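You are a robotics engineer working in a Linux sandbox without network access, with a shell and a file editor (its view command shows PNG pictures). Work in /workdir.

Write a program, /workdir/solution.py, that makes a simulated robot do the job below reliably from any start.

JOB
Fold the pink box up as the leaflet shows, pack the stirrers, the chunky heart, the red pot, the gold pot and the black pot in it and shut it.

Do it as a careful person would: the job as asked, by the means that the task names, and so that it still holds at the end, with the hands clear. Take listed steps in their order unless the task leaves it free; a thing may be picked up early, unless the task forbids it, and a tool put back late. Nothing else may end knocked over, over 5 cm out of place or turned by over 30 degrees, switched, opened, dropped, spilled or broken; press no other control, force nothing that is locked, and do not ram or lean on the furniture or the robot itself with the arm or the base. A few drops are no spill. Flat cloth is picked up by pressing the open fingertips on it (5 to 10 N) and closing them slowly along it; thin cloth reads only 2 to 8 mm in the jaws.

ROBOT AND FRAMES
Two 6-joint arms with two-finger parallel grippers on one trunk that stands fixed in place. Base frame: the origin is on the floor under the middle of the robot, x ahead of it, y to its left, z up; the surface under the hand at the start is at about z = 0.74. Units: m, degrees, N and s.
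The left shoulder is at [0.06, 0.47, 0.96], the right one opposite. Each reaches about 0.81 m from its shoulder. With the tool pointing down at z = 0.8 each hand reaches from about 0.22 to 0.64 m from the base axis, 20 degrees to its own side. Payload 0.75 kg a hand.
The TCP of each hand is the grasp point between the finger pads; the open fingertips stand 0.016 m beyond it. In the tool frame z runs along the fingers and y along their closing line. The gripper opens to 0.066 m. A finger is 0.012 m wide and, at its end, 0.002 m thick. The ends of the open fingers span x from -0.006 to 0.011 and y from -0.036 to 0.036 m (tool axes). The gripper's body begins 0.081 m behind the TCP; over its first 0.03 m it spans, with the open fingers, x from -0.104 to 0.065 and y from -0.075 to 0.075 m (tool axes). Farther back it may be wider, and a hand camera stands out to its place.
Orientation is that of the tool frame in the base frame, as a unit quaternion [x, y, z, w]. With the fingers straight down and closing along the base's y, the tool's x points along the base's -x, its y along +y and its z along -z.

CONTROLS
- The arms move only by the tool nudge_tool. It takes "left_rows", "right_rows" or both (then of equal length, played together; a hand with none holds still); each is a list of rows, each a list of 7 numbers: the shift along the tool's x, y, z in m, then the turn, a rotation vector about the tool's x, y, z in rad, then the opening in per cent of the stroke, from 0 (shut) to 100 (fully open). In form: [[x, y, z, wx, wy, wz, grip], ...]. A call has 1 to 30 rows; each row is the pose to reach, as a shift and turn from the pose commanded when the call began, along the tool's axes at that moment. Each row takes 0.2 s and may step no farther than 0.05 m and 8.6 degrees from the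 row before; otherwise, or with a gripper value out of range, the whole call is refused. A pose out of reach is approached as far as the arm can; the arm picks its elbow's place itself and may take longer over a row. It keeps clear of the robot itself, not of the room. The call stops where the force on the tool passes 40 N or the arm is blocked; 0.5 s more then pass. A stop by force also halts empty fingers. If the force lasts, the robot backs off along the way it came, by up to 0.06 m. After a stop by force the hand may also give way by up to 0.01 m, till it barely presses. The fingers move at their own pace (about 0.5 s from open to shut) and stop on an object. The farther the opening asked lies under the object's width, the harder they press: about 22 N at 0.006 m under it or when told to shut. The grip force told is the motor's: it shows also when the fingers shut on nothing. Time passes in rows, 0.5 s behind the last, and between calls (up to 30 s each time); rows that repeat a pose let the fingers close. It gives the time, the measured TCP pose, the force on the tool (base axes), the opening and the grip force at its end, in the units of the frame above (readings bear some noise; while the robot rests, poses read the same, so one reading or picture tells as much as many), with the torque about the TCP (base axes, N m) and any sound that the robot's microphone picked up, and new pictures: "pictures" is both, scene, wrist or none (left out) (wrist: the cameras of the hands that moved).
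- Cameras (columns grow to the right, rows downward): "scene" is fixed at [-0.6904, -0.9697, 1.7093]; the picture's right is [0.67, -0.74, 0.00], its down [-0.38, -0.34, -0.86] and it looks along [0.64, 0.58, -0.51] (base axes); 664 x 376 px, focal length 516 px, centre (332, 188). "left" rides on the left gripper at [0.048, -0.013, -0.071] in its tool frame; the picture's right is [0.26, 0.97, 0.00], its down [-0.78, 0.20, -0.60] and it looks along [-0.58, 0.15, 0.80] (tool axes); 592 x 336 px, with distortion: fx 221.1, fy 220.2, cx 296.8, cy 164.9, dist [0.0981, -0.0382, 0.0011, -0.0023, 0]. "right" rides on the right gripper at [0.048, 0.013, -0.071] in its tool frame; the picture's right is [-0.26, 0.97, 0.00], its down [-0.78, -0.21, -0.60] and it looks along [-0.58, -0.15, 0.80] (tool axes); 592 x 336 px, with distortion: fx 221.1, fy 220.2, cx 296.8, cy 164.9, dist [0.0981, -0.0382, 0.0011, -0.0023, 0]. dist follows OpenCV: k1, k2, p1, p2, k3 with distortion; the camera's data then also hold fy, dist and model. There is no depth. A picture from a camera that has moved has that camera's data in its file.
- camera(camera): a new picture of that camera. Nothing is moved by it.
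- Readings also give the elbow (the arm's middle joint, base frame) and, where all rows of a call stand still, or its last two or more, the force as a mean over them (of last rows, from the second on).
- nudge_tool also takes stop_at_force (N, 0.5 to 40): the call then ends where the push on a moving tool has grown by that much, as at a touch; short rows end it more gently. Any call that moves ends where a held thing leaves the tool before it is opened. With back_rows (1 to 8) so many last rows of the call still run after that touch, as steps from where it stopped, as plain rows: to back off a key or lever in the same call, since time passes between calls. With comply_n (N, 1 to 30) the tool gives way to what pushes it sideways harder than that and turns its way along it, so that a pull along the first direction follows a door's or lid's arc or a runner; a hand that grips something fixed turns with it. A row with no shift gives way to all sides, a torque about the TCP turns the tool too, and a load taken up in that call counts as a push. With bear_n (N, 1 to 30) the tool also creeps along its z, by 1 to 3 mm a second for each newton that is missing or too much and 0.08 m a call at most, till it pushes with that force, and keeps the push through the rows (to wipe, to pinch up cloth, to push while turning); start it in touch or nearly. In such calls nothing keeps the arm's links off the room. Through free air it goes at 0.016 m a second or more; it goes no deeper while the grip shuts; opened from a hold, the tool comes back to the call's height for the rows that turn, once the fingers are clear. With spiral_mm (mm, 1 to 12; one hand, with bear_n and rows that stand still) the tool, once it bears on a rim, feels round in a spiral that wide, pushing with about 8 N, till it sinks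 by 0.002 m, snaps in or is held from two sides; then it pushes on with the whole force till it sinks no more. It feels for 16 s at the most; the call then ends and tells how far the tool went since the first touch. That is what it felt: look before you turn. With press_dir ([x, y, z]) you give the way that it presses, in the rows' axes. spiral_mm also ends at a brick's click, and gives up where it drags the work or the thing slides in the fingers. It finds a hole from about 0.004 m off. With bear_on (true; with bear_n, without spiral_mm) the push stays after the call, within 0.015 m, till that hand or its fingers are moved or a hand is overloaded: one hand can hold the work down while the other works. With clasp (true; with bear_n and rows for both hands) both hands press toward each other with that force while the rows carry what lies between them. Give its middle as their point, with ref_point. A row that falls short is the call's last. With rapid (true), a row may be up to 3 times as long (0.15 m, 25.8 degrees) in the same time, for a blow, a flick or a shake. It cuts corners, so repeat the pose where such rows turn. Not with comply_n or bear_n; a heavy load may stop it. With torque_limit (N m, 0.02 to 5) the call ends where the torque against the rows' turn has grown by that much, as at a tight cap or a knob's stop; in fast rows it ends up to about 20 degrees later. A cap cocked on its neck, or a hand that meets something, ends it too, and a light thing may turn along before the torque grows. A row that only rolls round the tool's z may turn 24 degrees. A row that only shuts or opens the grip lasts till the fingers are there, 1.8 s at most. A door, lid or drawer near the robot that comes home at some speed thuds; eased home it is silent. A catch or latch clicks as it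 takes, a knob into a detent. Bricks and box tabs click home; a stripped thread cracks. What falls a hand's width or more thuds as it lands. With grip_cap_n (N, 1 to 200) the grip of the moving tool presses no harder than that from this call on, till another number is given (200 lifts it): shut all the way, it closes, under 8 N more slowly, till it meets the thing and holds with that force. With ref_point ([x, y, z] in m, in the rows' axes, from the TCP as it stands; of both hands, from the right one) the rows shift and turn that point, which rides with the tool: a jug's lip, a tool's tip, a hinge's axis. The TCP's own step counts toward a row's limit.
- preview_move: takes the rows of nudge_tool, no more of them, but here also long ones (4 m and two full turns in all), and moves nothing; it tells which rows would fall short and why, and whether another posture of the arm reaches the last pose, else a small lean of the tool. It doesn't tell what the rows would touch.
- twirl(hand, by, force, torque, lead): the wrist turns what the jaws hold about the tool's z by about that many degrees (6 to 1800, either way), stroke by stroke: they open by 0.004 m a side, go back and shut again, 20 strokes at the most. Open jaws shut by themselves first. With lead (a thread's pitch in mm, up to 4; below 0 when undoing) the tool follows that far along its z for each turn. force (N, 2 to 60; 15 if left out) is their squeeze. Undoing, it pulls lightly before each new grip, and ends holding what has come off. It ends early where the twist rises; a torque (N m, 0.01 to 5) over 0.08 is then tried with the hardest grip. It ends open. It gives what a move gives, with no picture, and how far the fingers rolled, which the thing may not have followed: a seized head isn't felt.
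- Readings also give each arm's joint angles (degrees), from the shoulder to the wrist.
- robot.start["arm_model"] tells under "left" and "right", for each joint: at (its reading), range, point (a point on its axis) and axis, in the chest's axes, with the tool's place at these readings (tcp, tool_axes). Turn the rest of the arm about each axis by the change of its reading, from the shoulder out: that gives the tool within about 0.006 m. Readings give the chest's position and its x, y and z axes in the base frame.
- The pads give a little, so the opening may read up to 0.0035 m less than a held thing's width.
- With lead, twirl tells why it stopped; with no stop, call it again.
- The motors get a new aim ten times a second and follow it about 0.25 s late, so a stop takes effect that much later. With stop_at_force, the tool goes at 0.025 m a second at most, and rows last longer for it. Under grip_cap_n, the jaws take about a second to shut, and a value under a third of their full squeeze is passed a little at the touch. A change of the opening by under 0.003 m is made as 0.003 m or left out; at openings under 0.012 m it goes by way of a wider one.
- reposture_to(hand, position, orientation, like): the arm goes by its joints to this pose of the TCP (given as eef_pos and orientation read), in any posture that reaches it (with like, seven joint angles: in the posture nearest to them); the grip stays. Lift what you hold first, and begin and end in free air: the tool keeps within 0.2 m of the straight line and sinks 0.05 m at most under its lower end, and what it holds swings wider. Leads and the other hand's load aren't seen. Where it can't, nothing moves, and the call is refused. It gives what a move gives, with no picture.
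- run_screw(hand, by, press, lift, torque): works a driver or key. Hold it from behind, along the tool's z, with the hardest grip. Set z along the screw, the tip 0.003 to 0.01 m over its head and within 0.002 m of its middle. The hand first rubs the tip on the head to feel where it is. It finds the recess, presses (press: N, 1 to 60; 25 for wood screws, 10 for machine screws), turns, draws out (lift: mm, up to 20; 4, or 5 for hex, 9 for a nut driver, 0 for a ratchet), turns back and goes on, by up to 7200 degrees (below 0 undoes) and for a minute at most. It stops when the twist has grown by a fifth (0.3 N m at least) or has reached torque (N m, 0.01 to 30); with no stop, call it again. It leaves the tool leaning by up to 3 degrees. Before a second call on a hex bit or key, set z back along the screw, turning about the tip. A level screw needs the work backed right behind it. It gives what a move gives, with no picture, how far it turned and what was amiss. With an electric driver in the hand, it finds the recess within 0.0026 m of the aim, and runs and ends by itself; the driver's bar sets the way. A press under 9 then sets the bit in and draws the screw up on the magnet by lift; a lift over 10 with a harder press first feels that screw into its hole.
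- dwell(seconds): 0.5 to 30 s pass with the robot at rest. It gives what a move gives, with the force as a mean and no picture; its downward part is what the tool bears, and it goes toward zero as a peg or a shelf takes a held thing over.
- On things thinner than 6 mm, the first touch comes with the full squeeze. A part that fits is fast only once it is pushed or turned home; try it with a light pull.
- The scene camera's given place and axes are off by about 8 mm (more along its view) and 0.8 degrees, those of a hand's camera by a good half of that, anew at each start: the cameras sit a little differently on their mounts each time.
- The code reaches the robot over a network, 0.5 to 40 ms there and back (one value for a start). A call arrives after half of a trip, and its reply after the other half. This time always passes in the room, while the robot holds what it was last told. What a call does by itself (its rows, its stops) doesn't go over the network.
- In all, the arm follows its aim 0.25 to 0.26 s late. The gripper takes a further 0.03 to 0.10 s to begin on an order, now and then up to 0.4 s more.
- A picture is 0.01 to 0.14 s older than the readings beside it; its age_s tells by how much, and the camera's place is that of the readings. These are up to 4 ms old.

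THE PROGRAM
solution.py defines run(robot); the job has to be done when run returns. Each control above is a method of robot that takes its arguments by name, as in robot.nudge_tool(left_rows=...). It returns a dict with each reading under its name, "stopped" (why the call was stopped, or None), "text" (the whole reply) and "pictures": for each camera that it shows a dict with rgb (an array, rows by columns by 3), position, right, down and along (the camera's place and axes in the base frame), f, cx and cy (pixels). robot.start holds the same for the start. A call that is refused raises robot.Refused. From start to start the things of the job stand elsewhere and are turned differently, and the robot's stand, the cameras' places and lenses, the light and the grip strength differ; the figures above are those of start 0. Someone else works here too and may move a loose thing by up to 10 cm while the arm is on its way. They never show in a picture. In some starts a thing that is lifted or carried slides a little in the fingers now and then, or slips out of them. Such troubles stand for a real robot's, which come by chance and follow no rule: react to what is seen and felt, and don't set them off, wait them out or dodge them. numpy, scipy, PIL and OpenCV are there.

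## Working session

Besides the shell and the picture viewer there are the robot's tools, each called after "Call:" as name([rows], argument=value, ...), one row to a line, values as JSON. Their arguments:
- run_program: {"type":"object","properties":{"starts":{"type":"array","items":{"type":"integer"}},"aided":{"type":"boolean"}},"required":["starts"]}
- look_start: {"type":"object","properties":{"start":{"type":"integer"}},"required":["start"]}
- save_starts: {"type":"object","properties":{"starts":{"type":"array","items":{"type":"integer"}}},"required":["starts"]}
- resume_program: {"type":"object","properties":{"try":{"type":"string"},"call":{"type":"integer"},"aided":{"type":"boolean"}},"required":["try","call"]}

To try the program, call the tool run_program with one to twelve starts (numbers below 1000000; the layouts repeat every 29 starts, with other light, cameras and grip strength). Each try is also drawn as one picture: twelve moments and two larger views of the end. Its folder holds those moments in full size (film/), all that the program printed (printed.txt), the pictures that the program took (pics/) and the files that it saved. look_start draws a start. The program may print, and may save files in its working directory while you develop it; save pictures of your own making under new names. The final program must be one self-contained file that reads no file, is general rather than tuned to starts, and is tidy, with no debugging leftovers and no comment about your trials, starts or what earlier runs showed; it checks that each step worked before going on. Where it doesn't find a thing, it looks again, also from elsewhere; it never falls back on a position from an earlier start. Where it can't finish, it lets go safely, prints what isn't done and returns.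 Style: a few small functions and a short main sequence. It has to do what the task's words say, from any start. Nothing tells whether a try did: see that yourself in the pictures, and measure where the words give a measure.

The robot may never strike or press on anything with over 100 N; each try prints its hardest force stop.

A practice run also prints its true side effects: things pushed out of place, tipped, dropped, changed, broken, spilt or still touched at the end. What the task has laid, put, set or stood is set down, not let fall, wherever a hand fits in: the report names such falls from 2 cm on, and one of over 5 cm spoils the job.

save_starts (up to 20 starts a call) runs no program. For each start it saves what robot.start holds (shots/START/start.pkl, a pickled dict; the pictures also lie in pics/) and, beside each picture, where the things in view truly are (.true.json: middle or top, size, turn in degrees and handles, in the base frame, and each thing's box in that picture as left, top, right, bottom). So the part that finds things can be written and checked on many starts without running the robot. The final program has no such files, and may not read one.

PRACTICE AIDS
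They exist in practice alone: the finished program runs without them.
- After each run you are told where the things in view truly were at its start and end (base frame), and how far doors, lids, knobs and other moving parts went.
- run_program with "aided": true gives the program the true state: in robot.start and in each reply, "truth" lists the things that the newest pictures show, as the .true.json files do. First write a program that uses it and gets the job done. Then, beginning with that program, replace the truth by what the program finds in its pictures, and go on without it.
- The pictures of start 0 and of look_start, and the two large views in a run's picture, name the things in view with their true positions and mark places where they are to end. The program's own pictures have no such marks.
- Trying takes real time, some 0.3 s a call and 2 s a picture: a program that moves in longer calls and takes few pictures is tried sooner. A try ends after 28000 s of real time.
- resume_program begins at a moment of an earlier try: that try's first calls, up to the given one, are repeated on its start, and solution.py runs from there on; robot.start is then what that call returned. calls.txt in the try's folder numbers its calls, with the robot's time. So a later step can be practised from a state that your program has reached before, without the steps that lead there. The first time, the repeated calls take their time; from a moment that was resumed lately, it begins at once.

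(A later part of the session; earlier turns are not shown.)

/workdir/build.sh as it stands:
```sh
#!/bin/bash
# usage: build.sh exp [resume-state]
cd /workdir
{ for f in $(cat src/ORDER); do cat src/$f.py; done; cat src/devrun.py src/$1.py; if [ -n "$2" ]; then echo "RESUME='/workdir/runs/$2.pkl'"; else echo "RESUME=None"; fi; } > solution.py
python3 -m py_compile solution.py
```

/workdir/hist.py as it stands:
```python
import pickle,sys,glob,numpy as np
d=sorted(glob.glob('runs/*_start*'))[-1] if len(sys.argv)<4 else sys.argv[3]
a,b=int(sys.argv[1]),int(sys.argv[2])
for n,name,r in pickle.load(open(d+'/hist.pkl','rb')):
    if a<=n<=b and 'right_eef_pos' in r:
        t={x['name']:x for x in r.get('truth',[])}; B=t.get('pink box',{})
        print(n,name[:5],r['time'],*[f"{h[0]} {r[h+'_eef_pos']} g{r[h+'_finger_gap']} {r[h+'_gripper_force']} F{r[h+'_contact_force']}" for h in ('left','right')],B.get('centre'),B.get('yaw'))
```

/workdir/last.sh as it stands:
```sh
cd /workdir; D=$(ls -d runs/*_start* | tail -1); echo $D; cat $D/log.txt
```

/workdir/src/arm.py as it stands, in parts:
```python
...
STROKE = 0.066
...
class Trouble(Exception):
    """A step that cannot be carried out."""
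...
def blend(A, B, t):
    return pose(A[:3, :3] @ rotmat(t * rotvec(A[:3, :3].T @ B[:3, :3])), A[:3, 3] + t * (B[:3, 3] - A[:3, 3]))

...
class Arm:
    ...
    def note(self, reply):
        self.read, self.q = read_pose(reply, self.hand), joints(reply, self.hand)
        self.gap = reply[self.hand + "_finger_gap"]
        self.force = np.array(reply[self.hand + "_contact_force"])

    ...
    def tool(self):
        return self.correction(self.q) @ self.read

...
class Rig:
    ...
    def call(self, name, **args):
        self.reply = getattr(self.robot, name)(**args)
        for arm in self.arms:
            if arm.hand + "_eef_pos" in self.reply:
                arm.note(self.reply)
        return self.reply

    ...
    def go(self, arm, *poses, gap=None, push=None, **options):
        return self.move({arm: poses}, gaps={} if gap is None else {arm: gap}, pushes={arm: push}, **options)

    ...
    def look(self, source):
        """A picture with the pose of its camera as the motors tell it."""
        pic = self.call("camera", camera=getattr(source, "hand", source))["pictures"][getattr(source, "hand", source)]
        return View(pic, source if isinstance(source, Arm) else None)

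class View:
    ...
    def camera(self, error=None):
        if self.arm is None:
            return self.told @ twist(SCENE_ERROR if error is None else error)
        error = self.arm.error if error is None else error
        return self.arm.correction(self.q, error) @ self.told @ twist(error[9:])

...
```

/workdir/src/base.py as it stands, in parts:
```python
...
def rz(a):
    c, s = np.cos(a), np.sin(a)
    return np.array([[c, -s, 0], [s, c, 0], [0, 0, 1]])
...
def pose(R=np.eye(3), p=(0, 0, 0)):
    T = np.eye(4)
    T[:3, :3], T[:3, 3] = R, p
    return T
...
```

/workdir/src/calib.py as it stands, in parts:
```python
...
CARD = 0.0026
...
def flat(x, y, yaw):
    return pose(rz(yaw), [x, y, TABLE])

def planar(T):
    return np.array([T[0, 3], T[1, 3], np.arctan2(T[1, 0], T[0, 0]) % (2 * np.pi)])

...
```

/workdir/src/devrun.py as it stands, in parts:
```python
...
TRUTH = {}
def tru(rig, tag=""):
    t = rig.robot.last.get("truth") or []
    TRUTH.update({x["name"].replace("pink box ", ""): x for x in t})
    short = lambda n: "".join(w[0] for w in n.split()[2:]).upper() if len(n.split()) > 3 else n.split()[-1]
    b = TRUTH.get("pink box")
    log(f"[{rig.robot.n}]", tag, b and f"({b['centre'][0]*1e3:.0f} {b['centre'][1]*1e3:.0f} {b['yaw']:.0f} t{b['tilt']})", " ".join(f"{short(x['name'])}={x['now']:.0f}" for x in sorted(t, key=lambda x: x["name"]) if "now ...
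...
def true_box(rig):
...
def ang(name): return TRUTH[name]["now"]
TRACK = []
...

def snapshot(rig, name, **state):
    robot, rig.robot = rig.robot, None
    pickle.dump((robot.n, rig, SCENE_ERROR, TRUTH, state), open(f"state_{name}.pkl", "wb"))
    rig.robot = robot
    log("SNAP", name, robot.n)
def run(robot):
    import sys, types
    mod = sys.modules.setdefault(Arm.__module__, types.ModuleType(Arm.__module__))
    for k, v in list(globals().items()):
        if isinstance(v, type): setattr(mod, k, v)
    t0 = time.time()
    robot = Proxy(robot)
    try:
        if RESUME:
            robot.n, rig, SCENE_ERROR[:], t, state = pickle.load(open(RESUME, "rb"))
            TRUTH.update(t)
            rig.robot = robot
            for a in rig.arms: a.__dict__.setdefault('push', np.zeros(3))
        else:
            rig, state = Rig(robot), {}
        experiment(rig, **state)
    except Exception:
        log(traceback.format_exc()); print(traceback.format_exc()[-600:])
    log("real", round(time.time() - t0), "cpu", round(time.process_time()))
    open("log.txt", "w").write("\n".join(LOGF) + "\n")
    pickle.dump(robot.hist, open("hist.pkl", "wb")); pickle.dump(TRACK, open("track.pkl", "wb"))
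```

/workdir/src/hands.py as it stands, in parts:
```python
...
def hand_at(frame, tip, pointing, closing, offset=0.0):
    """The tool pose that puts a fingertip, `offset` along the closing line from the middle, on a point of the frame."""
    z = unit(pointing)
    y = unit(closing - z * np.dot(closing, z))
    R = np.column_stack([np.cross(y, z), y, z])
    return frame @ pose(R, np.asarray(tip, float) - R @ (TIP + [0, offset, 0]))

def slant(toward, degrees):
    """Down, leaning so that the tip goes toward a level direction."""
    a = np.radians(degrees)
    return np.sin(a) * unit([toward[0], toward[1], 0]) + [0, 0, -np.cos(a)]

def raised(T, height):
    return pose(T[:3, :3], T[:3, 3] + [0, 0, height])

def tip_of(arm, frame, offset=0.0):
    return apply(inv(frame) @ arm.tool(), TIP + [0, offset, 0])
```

```bash
cd /workdir && ./last.sh | cut -c1-360
```

```text
runs/027_start20
left side 14 24 0.003 0.004 [1.8 3.4] 66.0/0/0°/+0 57.3/13/0°/-4 57.0/13/1°/-4 56.7/12/8°/-2 56.7/11/14°/-1 56.1/9/19°/-0 55.8/8/25°/-0 55.5/7/31°/+1 54.9/6/36°/+1 54.3/4/42°/+1 [ 4.8  2.6 22.3]
66.0/0/15°/+2
left lid wing 14 20 0.003 0.003 [1.4 3.1] 66.0/0/0°/+0 60.9/13/0°/-2 60.6/9/1°/-2 60.3/9/10°/+1 59.7/7/18°/+3 59.1/5/24°/+3 56.7/0/6°/+3 56.7/0/6°/+3 56.4/0/6°/+3 55.8/0/6°/+3 [ 0.9 -5.8 25. ]
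65.7/0/6°/+4
STOP 70 stopped in row 2 (right hand): the force on the tool passed its limit at 40 N (the readings are from after the stop); the commanded pose is now the me
lid flap 14 20 0.0 0.004 [0.4 2.5] 65.7/0/0°/+0 54.3/12/0°/-3 54.3/13/1°/-3 54.0/12/9°/-3 53.4/10/17°/-3 52.8/8/23°/-3 52.2/8/30°/-3 51.6/4/35°/-3 60.3/0/13°/-1 47.1/0/13°/-2 [-13.1 -11.1  30.6]
STOP 72 stopped in row 1 (right hand): the force on the tool passed its limit at 52 N (the readings are from after the stop); the commanded pose is now the me
66.0/0/13°/+1
left side 14 20 0.003 0.003 [2.  3.6] 66.0/0/15°/+0 52.5/12/15°/-3 51.6/10/16°/-2 51.0/8/23°/+1 50.7/7/29°/+2 50.1/5/34°/+3 49.2/0/16°/+5 48.9/0/16°/+5 48.9/0/16°/+5 48.9/0/16°/+5 [ 2.4  1.1 13.1]
66.0/0/16°/+7
-0.45 0.0 [False, False, False, True, True, True]
-0.45 0.03 [False, False, False, True, True, True]
-0.35 0.0 [False, False, False, True, True, True]
-0.35 0.03 [False, False, False, False, True, True]
-0.2 0.0 [False, False, False, True, True, True]
-0.2 0.03 [False, False, False, False, True, True]
right hand would fall short: row 1 (row 1: the arm would meet the robot's body; short by 0.017 m and 2.0 degrees; no clear posture reaches the last pose from here; it does with the tool turned by [-21.0, 21.0, 0.0] degrees about the base axes)
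real 54 cpu 1
```

```bash
cd /workdir && python3 hist.py 28 72 | sed 's/l \[.*\] r /r /' | awk '{ $2=""; print }' | cut -c1-90 | grep -v "^.. *$" | sed -n '2,11p;29,45p'
```

```text
30  41.9 r [0.4999, -0.1951, 0.7583] g0.0657 0.0 F[-6.0, -2.8, 26.4] [0.382, -0.135, 0.741
31  48.0 r [0.5001, -0.195, 0.7582] g0.0573 13.1 F[9.1, 5.5, 27.1] [0.386, -0.135, 0.741] 
32  48.7 r [0.4994, -0.1954, 0.7588] g0.057 12.6 F[13.0, 5.5, 16.5] [0.386, -0.135, 0.741]
33  49.8 r [0.4946, -0.1974, 0.7611] g0.0567 12.4 F[13.3, 6.4, 16.1] [0.384, -0.135, 0.741
34  50.9 r [0.4912, -0.1986, 0.7631] g0.0567 10.9 F[13.0, 6.1, 15.8] [0.383, -0.135, 0.741
35  51.8 r [0.488, -0.1998, 0.7648] g0.0561 9.0 F[13.3, 5.5, 15.4] [0.382, -0.136, 0.741] 
36  52.7 r [0.4857, -0.2008, 0.7663] g0.0558 8.2 F[9.6, 4.7, 18.8] [0.382, -0.136, 0.741] 
37  53.6 r [0.4838, -0.2016, 0.7675] g0.0555 6.9 F[9.5, 4.9, 17.0] [0.381, -0.136, 0.741] 
38  54.5 r [0.4815, -0.2025, 0.7691] g0.0549 5.5 F[7.7, 4.1, 19.6] [0.381, -0.136, 0.741] 
39  55.5 r [0.4795, -0.2033, 0.7706] g0.0543 4.0 F[4.8, 2.6, 22.3] [0.381, -0.136, 0.741] 
61  83.7 r [0.327, -0.4552, 0.758] g0.0657 0.1 F[-1.8, -0.7, 15.3] [0.378, -0.135, 0.742] 
62  84.6 r [0.3271, -0.4555, 0.7578] g0.0657 0.2 F[-1.4, -0.6, 29.9] [0.378, -0.135, 0.742
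63  90.2 r [0.3277, -0.4531, 0.7578] g0.0543 11.7 F[-5.6, 0.0, 28.6] [0.378, -0.138, 0.742
64  91.4 r [0.3277, -0.4529, 0.758] g0.0543 13.0 F[-11.3, -8.7, 29.3] [0.378, -0.138, 0.74
65  92.5 r [0.3271, -0.4514, 0.7607] g0.054 12.4 F[-10.4, -7.5, 27.3] [0.378, -0.138, 0.74
66  93.6 r [0.3267, -0.4495, 0.763] g0.0534 10.4 F[-12.7, -8.7, 31.4] [0.378, -0.138, 0.74
67  94.5 r [0.3263, -0.4478, 0.7652] g0.0528 8.4 F[-12.5, -10.0, 31.9] [0.378, -0.138, 0.7
68  95.5 r [0.3263, -0.4457, 0.7668] g0.0522 7.5 F[-12.8, -9.7, 34.6] [0.378, -0.138, 0.74
69  96.5 r [0.3263, -0.4435, 0.7682] g0.0516 4.5 F[-13.7, -9.8, 35.2] [0.378, -0.138, 0.74
70  97.3 r [0.3267, -0.445, 0.7709] g0.0603 0.0 F[2.2, 0.9, 8.1] [0.379, -0.137, 0.742] 17
71  99.2 r [0.3293, -0.4379, 0.7696] g0.0471 0.1 F[-13.1, -11.1, 30.6] [0.379, -0.137, 0.7
72  99.9 r [0.3294, -0.4419, 0.7746] g0.0606 0.0 F[1.0, 0.3, -1.6] [0.382, -0.135, 0.741] 
```

```bash
cd /workdir
cat > src/fold.py <<'E'

# ---------------------------------------------------------------- folding
X, Y, Z = np.eye(3)

def hinge_frame(box, x, y, inward):
    """A frame on a crease of the flat blank whose x axis points from the flap to the panel that carries it."""
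    return box @ pose(rz(np.arctan2(inward[1], inward[0])), [x, y, 0])

def shifted(T, shift):
    return pose(T[:3, :3], T[:3, 3] + shift)

def carry(rig, box, goal, s):
    """Slides the box by one of its side walls."""
    arm, T = rig.right, hand_at(np.eye(4), [s * 0.101, 0.03, 0.026], slant(-s * X, 8), X)
    rig.go(arm, raised(box @ T, 0.07), box @ T, gap=0.05)
    rig.go(arm, arm.aim, gap=0.0, grip_cap_n=200)
    rig.go(arm, *[blend(box, goal, t) @ T for t in np.linspace(0.2, 1, 5)], goal @ T, speed=0.015)
    rig.go(arm, arm.aim, gap=0.03)
    rig.go(arm, raised(arm.aim, 0.07))

class Straddle:
    """The right hand astride a flap: one finger stands on the panel beside the crease, the other beyond the flap's edge."""

    def __init__(self, rig, frame, side, width):
        self.rig, self.arm, self.frame, self.side, self.width, self.floor = rig, rig.right, frame, side, width, CARD

    def at(self, inside, lean, gap, above=0.0):
        tip = [inside, 0, self.floor + above + 0.002 * np.sin(np.radians(max(lean, 0)))]
        return hand_at(self.frame, tip, slant(X, -lean), self.side * X, self.side * gap / 2)

    def show(self, tag):
        arm, g = self.arm, self.side * self.arm.gap / 2
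        tru(self.rig, f"{tag} B{(tip_of(arm,self.frame,-g)*1e3).round(1)[[0,2]]} A{(tip_of(arm,self.frame,g)*1e3).round(1)[[0,2]]} gap {arm.gap} {arm.squeeze} F {np.linalg.norm(arm.force):.0f}")

    def seat(self, rest, press):
        rig, arm, lean = self.rig, self.arm, -2.5 if rest < 4 else -1.0
        self.reach = self.width * np.cos(np.radians(rest))
        self.inside = min(0.009, (STROKE - self.reach) * 0.55)
        wide = min(STROKE, self.reach + 0.019)
        rig.go(arm, self.at(self.inside, lean, wide, 0.06), self.at(self.inside, lean, wide, 0.012), gap=wide)
        rig.go(arm, self.at(self.inside, lean, wide), speed=0.006, push=-5 * Z)
        self.floor = tip_of(arm, self.frame, self.side * wide / 2)[2]
        rig.go(arm, self.at(self.inside, lean, wide), self.at(self.inside, lean, wide), push=-press * Z)
        rig.go(arm, arm.aim, gap=self.reach - 0.003, grip_cap_n=14); self.show("shut")

    def stroke(self, rest, top):
        """Rolls the hand about the standing finger, so that the other one lifts the flap's edge by friction."""
        rig, arm = self.rig, self.arm
        self.seat(rest, 20)
        grip = arm.gap - 0.004
        for lean in np.linspace(0, top, 6)[1:]:
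            if arm.squeeze < 7.5 and grip > self.reach - 0.003:
                grip -= 0.0032
            rig.go(arm, self.at(self.inside + 0.002, lean, arm.gap), gap=grip, speed=0.006, push=arm.push * (0.8 if np.linalg.norm(arm.force) > 31 else 1))
            self.show(f"lean {lean:.0f}")
            if arm.squeeze < 0.5:
                break
        else:
            rig.call("dwell", seconds=5)
        rig.go(arm, self.at(self.inside, lean, STROKE, 0.002), gap=STROKE, push=0 * Z)
        rig.go(arm, self.at(self.inside, 0, STROKE, 0.07))

    def pinch(self, rest, top):
        """Shuts the fingers on a flap that is well up, bends it over and holds it till the crease has set."""
        rig, arm = self.rig, self.arm
        self.seat(rest, 16)
        gaps = np.linspace(arm.gap, 0.004, 8)[1:]
        rig.go(arm, *[self.at(0.003, 6, g) for g in gaps], gap=[*(gaps[:-1] - 0.004), 0], speed=0.006, grip_cap_n=18); self.show("closed")
        if arm.gap < 0.012:
            rig.go(arm, self.at(0.002, top - 90, 0.003), speed=0.008, push=-7 * Z, grip_cap_n=200); self.show("top")
            rig.call("dwell", seconds=9); self.show("held")
        rig.go(arm, self.at(0.005, 15, 0.03, 0.004), self.at(0.015, 0, 0.05, 0.01), gap=[0.03, 0.05], speed=0.012, push=0 * Z)
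        rig.go(arm, raised(arm.aim, 0.08))
E
python3 - <<'E'
s=open('/workdir/src/arm.py').read()
s=s.replace('''        self.gap = reply[self.hand + "_finger_gap"]''','''        self.gap, self.squeeze = reply[self.hand + "_finger_gap"], reply[self.hand + "_gripper_force"]''')
open('/workdir/src/arm.py','w').write(s)
s=open('/workdir/src/devrun.py').read()
s=s.replace('''def snapshot(''','''SHOTS = []
def shot(rig, source, tag=""):
    v = rig.look(source)
    t = {x["name"].replace("pink box ", ""): x for x in rig.robot.last.get("truth") or []}
    TRUTH.update(t)
    SHOTS.append(dict(tag=tag, n=rig.robot.n, pic=v.pic, cam=v.camera(), truth=dict(TRUTH), seen=list(t), box=true_box(rig), tools=[(a.tool(), a.gap) for a in rig.arms], hand=getattr(source, "hand", source)))
    return v
def snapshot(''')
s=s.replace('''; pickle.dump(TRACK''','''; pickle.dump(SHOTS, open("shots.pkl", "wb")); pickle.dump(TRACK''')
open('/workdir/src/devrun.py','w').write(s)
E
cat > src/e15.py <<'E'
FLAPS={'left side':(-0.0965,0.04,X,1,0.0512),'right side':(0.0965,0.0,-X,-1,0.0512),'left lid wing':(-0.0924,0.24,X,1,0.0428),'right lid wing':(0.0924,0.22,-X,-1,0.0428),'lid flap':(0.0,0.3005,-Y,1,0.0435),'inner wall':(0,-0.1444,Y,-1,0.0494)}
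def flap(rig,box,name,top):
    x,y,inw,side,width=FLAPS[name]; R=rig.right
    for i in range(5):
        S=Straddle(rig,hinge_frame(box,x,y,inw),side,width)
        rig.go(R,S.at(0.008,0,STROKE,0.09),gap=STROKE)
        shot(rig,R,name); box=true_box(rig); rest=ang(name); tru(rig,f'== {name} {planar(box)}')
        if rest>0.55*top: return box
        S=Straddle(rig,hinge_frame(box,x,y,inw),side,width)
        S.pinch(rest,top) if rest>28 else S.stroke(rest,36)
    raise Trouble(name)
def experiment(rig, box=None):
    L,R=rig.arms
    box=flap(rig,box,'left side',134)
    carry(rig,box,flat(0.39,-0.2,np.pi),-1)
    shot(rig,R); shot(rig,'scene'); box=true_box(rig); tru(rig,f'carried {planar(box)}')
    snapshot(rig,'far',box=box)
    box=flap(rig,box,'right side',134)
    snapshot(rig,'near',box=box)
E
./build.sh e15 025_start20/state_cal
```

```text
(no output)
```

Call:
resume_program(try="025_start20", call=25, aided=true)

```text
start 20: the program ran to its end; ended at 101 s after 39 calls; force stops 0; side effects: kit box is still touched; kit box left side is still touched; picture: runs/028_start20/film.png
truly, at the start (base frame, m): pink box middle [0.382, -0.135, 0.741], turned 173.0 degrees; stirrers middle [0.476, 0.175, 0.748], turned -93.0 degrees; pink box inside top [0.382, -0.137, 0.743], turned 173.0 degrees; chunky heart middle [0.579, 0.203, 0.749], turned -89.0 degrees; red pot middle [0.386, 0.18, 0.755], turned -136.0 degrees; gold pot middle [0.303, 0.199, 0.755], turned -81.0 degrees; black pot middle [0.461, 0.333, 0.755], turned 150.0 degrees; pink box right front ear middle [0.276, -0.008, 0.741], turned to -0.0 degrees (shut 90.0, open 0.0); pink box right side middle [0.261, -0.12, 0.741], turned to 0.0 degrees (shut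 90.0, open 0.0); pink box front wall middle [0.397, -0.024, 0.741], turned to -0.0 degrees (shut 90.0, open 0.0); pink box wall top middle [0.4, 0.005, 0.741], turned to -0.0 degrees (shut 90.0, open 0.0); pink box inner wall middle [0.404, 0.033, 0.741], turned to -0.0 degrees (shut 90.0, open 0.0); pink box right back ear middle [0.247, -0.23, 0.741], turned to 0.0 degrees (shut 90.0, open 0.0); pink box back wall middle [0.368, -0.246, 0.741], turned to -0.0 degrees (shut 90.0, open 0.0); pink box left front ear middle [0.518, -0.039, 0.741], turned to -0.0 degrees (shut 90.0, open 0.0); pink box left side middle [0.504, -0.15, 0.741], turned to 0.0 degrees (shut 90.0, open 0.0)
truly, at the end (base frame, m): pink box middle [0.364, -0.131, 0.741], turned 170.0 degrees; stirrers middle [0.476, 0.175, 0.748], turned -93.0 degrees; pink box inside top [0.364, -0.133, 0.743], turned 170.0 degrees; chunky heart middle [0.579, 0.203, 0.749], turned -89.0 degrees; red pot middle [0.386, 0.18, 0.755], turned -136.0 degrees; gold pot middle [0.303, 0.199, 0.755], turned -81.0 degrees; black pot middle [0.461, 0.333, 0.755], turned 150.0 degrees; pink box left side middle [0.472, -0.151, 0.764], turned to 59.4 degrees (shut 90.0, open 0.0); pink box left back ear middle [0.452, -0.261, 0.763], turned to 0.1 degrees (shut 90.0, open 0.0); pink box back wall middle [0.344, -0.242, 0.742], turned to 0.2 degrees (shut 90.0, open 0.0); pink box left front ear middle [0.493, -0.041, 0.763], turned to -0.0 degrees (shut 90.0, open 0.0); pink box left lid wing middle [0.434, -0.371, 0.742], turned to 0.0 degrees (shut 90.0, open 0.0); pink box front wall middle [0.385, -0.021, 0.742], turned to 0.4 degrees (shut 90.0, open 0.0); pink box lid middle [0.325, -0.347, 0.742], turned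 to -0.2 degrees (shut 90.0, open 0.0); pink box wall top middle [0.39, 0.007, 0.742], turned to -0.0 degrees (shut 90.0, open 0.0); pink box right side middle [0.244, -0.109, 0.742], turned to 0.2 degrees (shut 90.0, open 0.0)
truly, parts that move: pink box right front ear turns from 90 (shut) to 0 (open) degrees: -0 at the start, -0 to -0 on the way, -0 at the end; pink box right side turns from 90 (shut) to 0 (open) degrees: 0 at the start, 0 to 0.2 on the way, 0.2 at the end; pink box front wall turns from 90 (shut) to 0 (open) degrees: -0 at the start, -0 to 0.6 on the way, 0.4 at the end; pink box wall top turns from 90 (shut) to 0 (open) degrees: -0 at the start, -0 to -0 on the way, -0 at the end; pink box inner wall turns from 90 (shut) to 0 (open) degrees: -0 at the start, -0 to -0 on the way, -0 at the end; pink box right back ear turns from 90 (shut) to 0 (open) degrees: 0 at the start, 0 to 0 on the way, 0 at the end; pink box back wall turns from 90 (shut) to 0 (open) degrees: -0 at the start, -0 to 0.3 on the way, 0.2 at the end; pink box left front ear turns from 90 (shut) to 0 (open) degrees: -0 at the start, -0 to -0 on the way, -0 at the end
y", line 216, in send
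    reply = self.call("nudge_tool", **args, **options)
  File "solution.py", line 200, in call
    self.reply = getattr(self.robot, name)(**args)
                 ~~~~~~~~~~~~~~~~~~~~~~~~~^^^^^^^^
  File "solution.py", line 583, in f
    r = s.last = getattr(s.robot, name)(**kw)
                 ~~~~~~~~~~~~~~~~~~~~~~^^^^^^
           ~~~~~~~~~~~~^^
Refused: row 1 steps farther than a row can; nothing moved
```

```bash
cd /workdir && ./last.sh | cut -c1-130
```

```text
runs/028_start20
[27] == left side [ 0.3822 -0.1348  3.0151] (382 -135 173 t0) 
[31] shut B[-52.3   0.9] A[2.2 3.3] gap 0.0546 12.6 F 20 (386 -135 173 t0) 
[32] lean 7 B[-47.3  10.2] A[6.3 3.6] gap 0.054 11.0 F 19 (383 -134 172 t0) LS=11
[33] lean 14 B[-44.6  16.3] A[7.6 3.7] gap 0.0537 9.4 F 18 (382 -135 171 t0) LS=18
[34] lean 22 B[-41.2  23.1] A[8.6 4. ] gap 0.0534 7.3 F 18 (381 -135 171 t0) LS=26
[35] lean 29 B[-34.9  26.5] A[7.5 3.9] gap 0.048 0.1 F 16 (379 -135 171 t0) LS=6
[39] == left side [ 0.3751 -0.134   2.9931] (375 -134 172 t0) LS=6
[43] shut B[-49.    1.4] A[6.8 3.1] gap 0.0558 11.2 F 23 (376 -134 171 t0) LS=6
[44] lean 7 B[-47.6  10.4] A[7.2 3.7] gap 0.0552 11.2 F 18 (376 -134 171 t0) LS=16
[45] lean 14 B[-44.6  16.7] A[8.4 3.7] gap 0.0546 10.6 F 17 (375 -133 171 t0) LS=24
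[46] lean 22 B[-41.3  23.2] A[9.1 3.8] gap 0.054 8.0 F 17 (375 -133 171 t0) LS=32
[47] lean 29 B[-37.9  29.3] A[9.2 4.2] gap 0.0534 5.8 F 17 (375 -133 171 t0) LS=40
[48] lean 36 B[-32.4  32.6] A[8.3 4. ] gap 0.0498 0.8 F 16 (371 -133 170 t0) LS=42
[53] == left side [ 0.3682 -0.132   2.9766] (368 -132 170 t0) LS=20
[57] shut B[-44.9   1.2] A[9.7 3.1] gap 0.0546 12.9 F 23 (370 -132 170 t0) LS=20
[58] lean 7 B[-43.5   9.8] A[9.2 3.5] gap 0.0531 8.4 F 17 (370 -132 170 t0) LS=30
[59] lean 14 B[-40.3  16. ] A[10.3  3.4] gap 0.0522 5.5 F 17 (369 -132 170 t0) LS=39
[60] lean 22 B[-35.8  21.5] A[10.   3.8] gap 0.0492 3.2 F 17 (367 -132 170 t0) LS=46
[61] lean 29 B[-31.4  25.8] A[9.  4.1] gap 0.0459 3.0 F 17 (365 -131 170 t0) LS=52
[62] lean 36 B[-28.1  30.3] A[9.2 4. ] gap 0.0456 1.6 F 19 (365 -131 170 t0) LS=59
Traceback (most recent call last):
  File "solution.py", line 645, in run
    experiment(rig, **state)
    ~~~~~~~~~~^^^^^^^^^^^^^^
  File "solution.py", line 664, in experiment
    box=flap(rig,box,'left side',134)
  File "solution.py", line 660, in flap
    S.pinch(rest,top) if rest>28 else S.stroke(rest,36)
                                      ~~~~~~~~^^^^^^^^^
  File "solution.py", line 556, in stroke
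    rig.go(arm, self.at(self.inside, lean, STROKE, 0.002), gap=STROKE, push=0 * Z)
    ~~~~~~^^^^^^^^^^^^^^^^^^^^^^^^^^^^^^^^^^^^^^^^^^^^^^^^^^^^^^^^^^^^^^^^^^^^^^^^
  File "solution.py", line 242, in go
    return self.move({arm: poses}, gaps={} if gap is None else {arm: gap}, pushes={arm: push}, **options)
           ~~~~~~~~~^^^^^^^^^^^^^^^^^^^^^^^^^^^^^^^^^^^^^^^^^^^^^^^^^^^^^^^^^^^^^^^^^^^^^^^^^^^^^^^^^^^^^
  File "solution.py", line 239, in move
    return self.send(plans, **options)
           ~~~~~~~~~^^^^^^^^^^^^^^^^^^
  File "solution.py", line 612, in _send_logged
    ok = _send(rig, plans, **o)
  File "solution.py", line 216, in send
    reply = self.call("nudge_tool", **args, **options)
  File "solution.py", line 200, in call
    self.reply = getattr(self.robot, name)(**args)
                 ~~~~~~~~~~~~~~~~~~~~~~~~~^^^^^^^^
  File "solution.py", line 583, in f
    r = s.last = getattr(s.robot, name)(**kw)
                 ~~~~~~~~~~~~~~~~~~~~~~^^^^^^
Refused: row 1 steps farther than a row can; nothing moved

real 39 cpu 1
```

```bash
cd /workdir; ls; wc -l src/*.py; cat build.sh
```

```text
__pycache__
base_torque.py
build.sh
dev.py
fit0.py
fit1.py
fit2.py
fit3.py
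fit4.py
fit5.py
fit6.py
fit7.py
hist.py
last.sh
mont.py
pics
runs
shots
solution.py
src
start0
tmp
  189 src/arm.py
   70 src/base.py
  193 src/calib.py
   25 src/cam.py
   81 src/devrun.py
   37 src/e1.py
   34 src/e10.py
   18 src/e11.py
   15 src/e12.py
   35 src/e13.py
   39 src/e14.py
   19 src/e15.py
   28 src/e2.py
    7 src/e3.py
   29 src/e4.py
   18 src/e5.py
   21 src/e6.py
   22 src/e7.py
   23 src/e8.py
   14 src/e9.py
   73 src/fold.py
   19 src/hands.py
 1009 total
#!/bin/bash
# usage: build.sh exp [resume-state]
cd /workdir
{ for f in $(cat src/ORDER); do cat src/$f.py; done; cat src/devrun.py src/$1.py; if [ -n "$2" ]; then echo "RESUME='/workdir/runs/$2.pkl'"; else echo "RESUME=None"; fi; } > solution.py
python3 -m py_compile solution.py
```

```bash
cd /workdir; cat src/base.py src/cam.py src/arm.py
```

```text
import time, pickle
import cv2
import numpy as np
from scipy import ndimage
from scipy.spatial.transform import Rotation as Rot

HANDS = ("left", "right")
SIGN = {"left": -1.0, "right": 1.0}
TABLE = 0.74
UPPER, FORE, HAND = np.hypot(0.0594, 0.3), 0.3, 0.2
UPPER_LEAN = np.arctan2(0.0594, 0.3)
TOOL0 = np.array([[0, 0, 1.0], [0, 1, 0], [-1, 0, 0]])
LIMITS = np.radians([[-175, 175], [-104, 70], [2, 178], [-168, 168], [-105, 126], [-168, 168]])

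def rx(a):
    c, s = np.cos(a), np.sin(a)
    return np.array([[1, 0, 0], [0, c, -s], [0, s, c]])
def ry(a):
    c, s = np.cos(a), np.sin(a)
    return np.array([[c, 0, s], [0, 1, 0], [-s, 0, c]])
def rz(a):
    c, s = np.cos(a), np.sin(a)
    return np.array([[c, -s, 0], [s, c, 0], [0, 0, 1]])
def unit(v):
    v = np.asarray(v, float)
    return v / np.linalg.norm(v)
def pose(R=np.eye(3), p=(0, 0, 0)):
    T = np.eye(4)
    T[:3, :3], T[:3, 3] = R, p
    return T
def inv(T):
    return pose(T[:3, :3].T, -T[:3, :3].T @ T[:3, 3])
def apply(T, pts):
    return np.asarray(pts, float) @ T[:3, :3].T + T[:3, 3]
def rotvec(R):
    return Rot.from_matrix(R).as_rotvec()
def rotmat(v):
    return cv2.Rodrigues(np.asarray(v, float))[0]
def shoulder(hand):
    return np.array([0.06, -0.47 * SIGN[hand], 0.96])

def fk(hand, q):
    s = SIGN[hand]
    R = rz(s * q[0])
    elbow = shoulder(hand) + R @ ry(q[1] + UPPER_LEAN)[:, 2] * UPPER
    R = R @ ry(q[1] + q[2] - np.pi / 2)
    wrist = elbow + R[:, 0] * FORE
    R = R @ rx(s * q[3]) @ ry(q[4]) @ rx(s * q[5])
    return pose(R @ TOOL0, wrist + R[:, 0] * HAND)

def ik(hand, T, near=None):
    s = SIGN[hand]
    w = T[:3, 3] - HAND * T[:3, 2] - shoulder(hand)
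    d = np.linalg.norm(w)
    if d > UPPER + FORE - 1e-4:
        return None
    yaw = np.arctan2(w[1], w[0])
    line = np.arctan2(np.hypot(w[0], w[1]), w[2])
    q2 = line - np.arccos((UPPER**2 + d * d - FORE**2) / (2 * UPPER * d)) - UPPER_LEAN
    fore = line + np.arccos((FORE**2 + d * d - UPPER**2) / (2 * FORE * d))
    M = (rz(yaw) @ ry(fore - np.pi / 2)).T @ T[:3, :3] @ TOOL0.T
    q4, q5, q6 = np.arctan2(M[1, 0], -M[2, 0]), np.arccos(np.clip(M[0, 0], -1, 1)), np.arctan2(M[0, 1], M[0, 2])
    return np.array([s * yaw, q2, fore - q2, s * q4, q5, s * q6])

def joints(reply, hand):
    return np.radians(np.delete(reply[hand + "_joint angles"], 2))

def down(yaw=0.0, pitch=0.0, roll=0.0):
    """tool down, tool -x toward azimuth yaw; pitch tilts the fingers toward that azimuth"""
    return rz(np.radians(yaw)) @ ry(-np.radians(pitch)) @ rx(np.radians(roll)) @ np.diag([-1.0, 1, -1])

def cam_pose(pic):
    R = np.column_stack([pic["right"], pic["down"], pic["along"]])
    u, _, vt = np.linalg.svd(R)
    return pose(u @ vt, pic["position"])

def project(pic, pts):
    """Pixels of points given in the camera's frame."""
    z = np.maximum(pts[..., 2], 1e-4)
    x, y = pts[..., 0] / z, pts[..., 1] / z
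    if "dist" in pic:
        k1, k2, p1, p2, k3 = pic["dist"]
        r2 = np.minimum(x * x + y * y, 2.6)
        k = 1 + r2 * (k1 + r2 * (k2 + r2 * k3))
        x, y = x * k + 2 * p1 * x * y + p2 * (r2 + 2 * x * x), y * k + p1 * (r2 + 2 * y * y) + 2 * p2 * x * y
    return np.stack([pic["f"] * x + pic["cx"], pic.get("fy", pic["f"]) * y + pic["cy"]], -1)

def top_view(pic, T, xs, ys, z=0.0):
    """The picture resampled on the plane z of the frame in which the camera has the pose T."""
    X, Y = np.meshgrid(xs, ys)
    pts = apply(inv(T), np.stack([X, Y, np.full_like(X, z)], -1))
    uv = project(pic, pts).astype(np.float32)
    h, w = pic["rgb"].shape[:2]
    ok = (pts[..., 2] > 0.02) & (uv[..., 0] > 1) & (uv[..., 0] < w - 2) & (uv[..., 1] > 1) & (uv[..., 1] < h - 2)
    return cv2.remap(pic["rgb"], uv[..., 0], uv[..., 1], cv2.INTER_LINEAR), ok

# ---------------------------------------------------------------- arms
STROKE = 0.066
TIP = np.array([0.004, 0.0, 0.016])
COMPLIANCE = np.array([0.007, 0.0038, 0.0044, 0.025, 0.027, 0.05])
FRICTION = np.radians([0.27, 0.53, 0.46, 0.15, 0.15, 0.3])

class Trouble(Exception):
    """A step that cannot be carried out."""

def twist(x):
    return pose(rotmat(x[:3]), x[3:6])

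def blend(A, B, t):
    return pose(A[:3, :3] @ rotmat(t * rotvec(A[:3, :3].T @ B[:3, :3])), A[:3, 3] + t * (B[:3, 3] - A[:3, 3]))

def apart(A, B):
    return np.linalg.norm(A[:3, 3] - B[:3, 3]), np.linalg.norm(rotvec(A[:3, :3].T @ B[:3, :3]))

def read_pose(reply, hand):
    return pose(Rot.from_quat(reply[hand + "_orientation"]).as_matrix(), reply[hand + "_eef_pos"])

def leverage(hand, q):
    """How far the weight of the arm acts from the shoulder, the elbow and the wrist."""
    fore = np.sin(q[1] + q[2])
    wrist = fore * np.cos(q[4]) + np.cos(q[1] + q[2]) * np.sin(q[4]) * np.cos(q[3])
    return np.array([0, 0.5 * np.sin(q[1] + UPPER_LEAN) + 0.5 * fore - 0.8, fore - 0.9, 0, wrist, 0])

def droop(q):
    """How far the soft joints hang below their command."""
    fore, back = np.sin(q[1] + q[2]), np.cos(q[1] + q[2])
    hand = fore * np.cos(q[4]) + back * np.sin(q[4]) * np.cos(q[3])
    return np.radians([0, 0.78 * np.sin(q[1] + UPPER_LEAN) + 0.62 * fore + 0.18 * hand, 0.69 * fore,
                       -0.7 * fore * np.sin(q[4]) * np.sin(q[3]), 0.33 * (fore * np.cos(q[3]) * np.cos(q[4]) + back * np.sin(q[4])), 0])

def give(hand, q, force):
    """How far the command has to lead the joints for the fingertips to push with a force."""
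    if not force.any():
        return 0.0
    tip = apply(fk(hand, q), TIP)
    return COMPLIANCE * [(apply(fk(hand, q + 1e-6 * e), TIP) - tip) @ force * 1e6 for e in np.eye(6)]

def true_joints(hand, q, error):
    return q + error[:6] + np.array([0, error[6], error[7], 0, error[8], 0]) * leverage(hand, q)

class Arm:
    """One arm: its calibration, its last command and its last reading."""

    def __init__(self, hand, start):
        self.hand = hand
        self.error = np.zeros(15)
        self.mount = inv(read_pose(start, hand)) @ cam_pose(start["pictures"][hand])
        self.grip, self.bias, self.push = STROKE, np.zeros(6), np.zeros(3)
        self.note(start)
        self.restart()

    def note(self, reply):
        self.read, self.q = read_pose(reply, self.hand), joints(reply, self.hand)
        self.gap, self.squeeze = reply[self.hand + "_finger_gap"], reply[self.hand + "_gripper_force"]
        self.force = np.array(reply[self.hand + "_contact_force"])

    def restart(self):
        """The command has been set to the measured pose."""
        self.cmd, self.aim, self.aim_q, self.lead = self.read, self.tool(), self.q, np.zeros(6)

    def correction(self, q, error=None):
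        return fk(self.hand, true_joints(self.hand, q, self.error if error is None else error)) @ inv(fk(self.hand, q))

    def tool(self):
        return self.correction(self.q) @ self.read

    def motors(self, T):
        q = ik(self.hand, T)
        if q is not None:
            q = q - (true_joints(self.hand, q - self.error[:6], self.error) - q + self.error[:6])
        return q

    def reaches(self, T, margin=0.04):
        q = self.motors(T)
        return q is not None and bool(np.all(q > LIMITS[:, 0] + margin) and np.all(q < LIMITS[:, 1] - margin)) and q[2] > 0.3 and q[4] > 0.12

    def commands(self, path, push=None):
        """Commanded poses for a path of true poses, leading each joint by its friction and load."""
        out, before = [], self.push
        self.push = before if push is None else np.array(push, float)
        for i, T in enumerate(path):
            q = self.motors(T)
            if not self.reaches(T, 0.0):
                raise Trouble(f"the {self.hand} arm does not reach {T[:3, 3].round(3)}")
            self.lead = np.clip(self.lead + (q - self.aim_q) / np.radians(0.15), -1, 1)
            self.aim, self.aim_q = T, q
            force = before + (self.push - before) * (i + 1) / len(path)
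            out.append(fk(self.hand, q + self.lead * FRICTION - droop(q) - self.bias + give(self.hand, q, force)))
        return out

class Rig:
    """The robot with both arms."""

    def __init__(self, robot):
        self.robot = robot
        self.reply = robot.start
        self.left, self.right = self.arms = [Arm(hand, robot.start) for hand in HANDS]

    def call(self, name, **args):
        self.reply = getattr(self.robot, name)(**args)
        for arm in self.arms:
            if arm.hand + "_eef_pos" in self.reply:
                arm.note(self.reply)
        return self.reply

    def send(self, plans, **options):
        """Plays lists of (commanded pose, opening), one per arm; tells whether they ran to their end."""
        count = max(len(p) for p in plans.values())
        for first in range(0, count, 30):
            args = {}
            for arm, plan in plans.items():
                part = (plan + plan[-1:] * count)[first:min(first + 30, count)]
                steps = [(inv(arm.cmd) @ T, gap) for T, gap in part]
                args[arm.hand + "_rows"] = [[*map(float, D[:3, 3]), *map(float, rotvec(D[:3, :3])), float(np.clip(100 * gap / STROKE, 0, 100))] for D, gap in steps]
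                arm.cmd, arm.grip = part[-1]
            reply = self.call("nudge_tool", **args, **options)
            if reply["stopped"] or "out of reach" in reply["text"]:
                for arm in plans:
                    arm.restart()
                return False
        return True

    def move(self, paths, speed=0.03, gaps={}, pushes={}, **options):
        """Leads the arms through their lists of true poses, at most `speed` metres a row.

        An arm's opening is one value or one for each pose; its push grows evenly to the given force."""
        legs = max(len(p) for p in paths.values())
        ways = {arm: [arm.aim] + list(p) + list(p[-1:]) * (legs - len(p)) for arm, p in paths.items()}
        marks = []
        for i in range(legs):
            spans = [apart(w[i], w[i + 1]) for w in ways.values()]
            n = int(max(max(d / min(speed, 0.034), a / min(0.115, 8 * speed)) for d, a in spans)) + 1
            marks += [(i, (k + 1) / n) for k in range(n)]
        plans = {}
        for arm, w in ways.items():
            gap = gaps.get(arm, arm.grip)
            openings = np.interp([i + t for i, t in marks], range(legs + 1), [arm.grip, *gap] if np.ndim(gap) else [gap] * (legs + 1))
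            plans[arm] = list(zip(arm.commands([blend(w[i], w[i + 1], t) for i, t in marks], pushes.get(arm)), openings))
        return self.send(plans, **options)

    def go(self, arm, *poses, gap=None, push=None, **options):
        return self.move({arm: poses}, gaps={} if gap is None else {arm: gap}, pushes={arm: push}, **options)

    def press(self, arm, force):
        return self.go(arm, arm.aim, arm.aim, push=force)

    def settle(self, *arms):
        """In free air: learns how far the joints rest from their aim and takes that out."""
        for arm in arms:
            miss = arm.q - arm.aim_q
            arm.bias = np.clip(arm.bias + 0.8 * miss, -0.02, 0.02)
            arm.lead = np.clip(arm.lead - miss / np.radians(0.1), -1, 1)
        self.move({arm: [arm.aim] for arm in arms})

    def jump(self, arm, T):
        """Goes to a pose in free air by the joints, which also makes the command known exactly."""
        q = arm.motors(T)
        arm.cmd = fk(arm.hand, q - droop(q))
        self.call("reposture_to", hand=arm.hand, position=arm.cmd[:3, 3].tolist(), orientation=Rot.from_matrix(arm.cmd[:3, :3]).as_quat().tolist(), like=np.degrees(np.insert(q, 2, 0)).tolist())
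        arm.aim, arm.aim_q, arm.lead = T, q, np.zeros(6)

    def look(self, source):
        """A picture with the pose of its camera as the motors tell it."""
        pic = self.call("camera", camera=getattr(source, "hand", source))["pictures"][getattr(source, "hand", source)]
        return View(pic, source if isinstance(source, Arm) else None)

class View:
    def __init__(self, pic, arm):
        self.pic, self.arm, self.told = pic, arm, cam_pose(pic)
        self.q = None if arm is None else arm.q
        self.gap = None if arm is None else arm.gap
        rgb = pic["rgb"].astype(np.float32)
        self.red, self.value = rgb[..., 0] - rgb[..., 1], rgb.max(2)

    def camera(self, error=None):
        if self.arm is None:
            return self.told @ twist(SCENE_ERROR if error is None else error)
        error = self.arm.error if error is None else error
        return self.arm.correction(self.q, error) @ self.told @ twist(error[9:])

    def pixels(self, T, pts):
        return project(self.pic, apply(inv(T), pts))

SCENE_ERROR = np.zeros(6)
```

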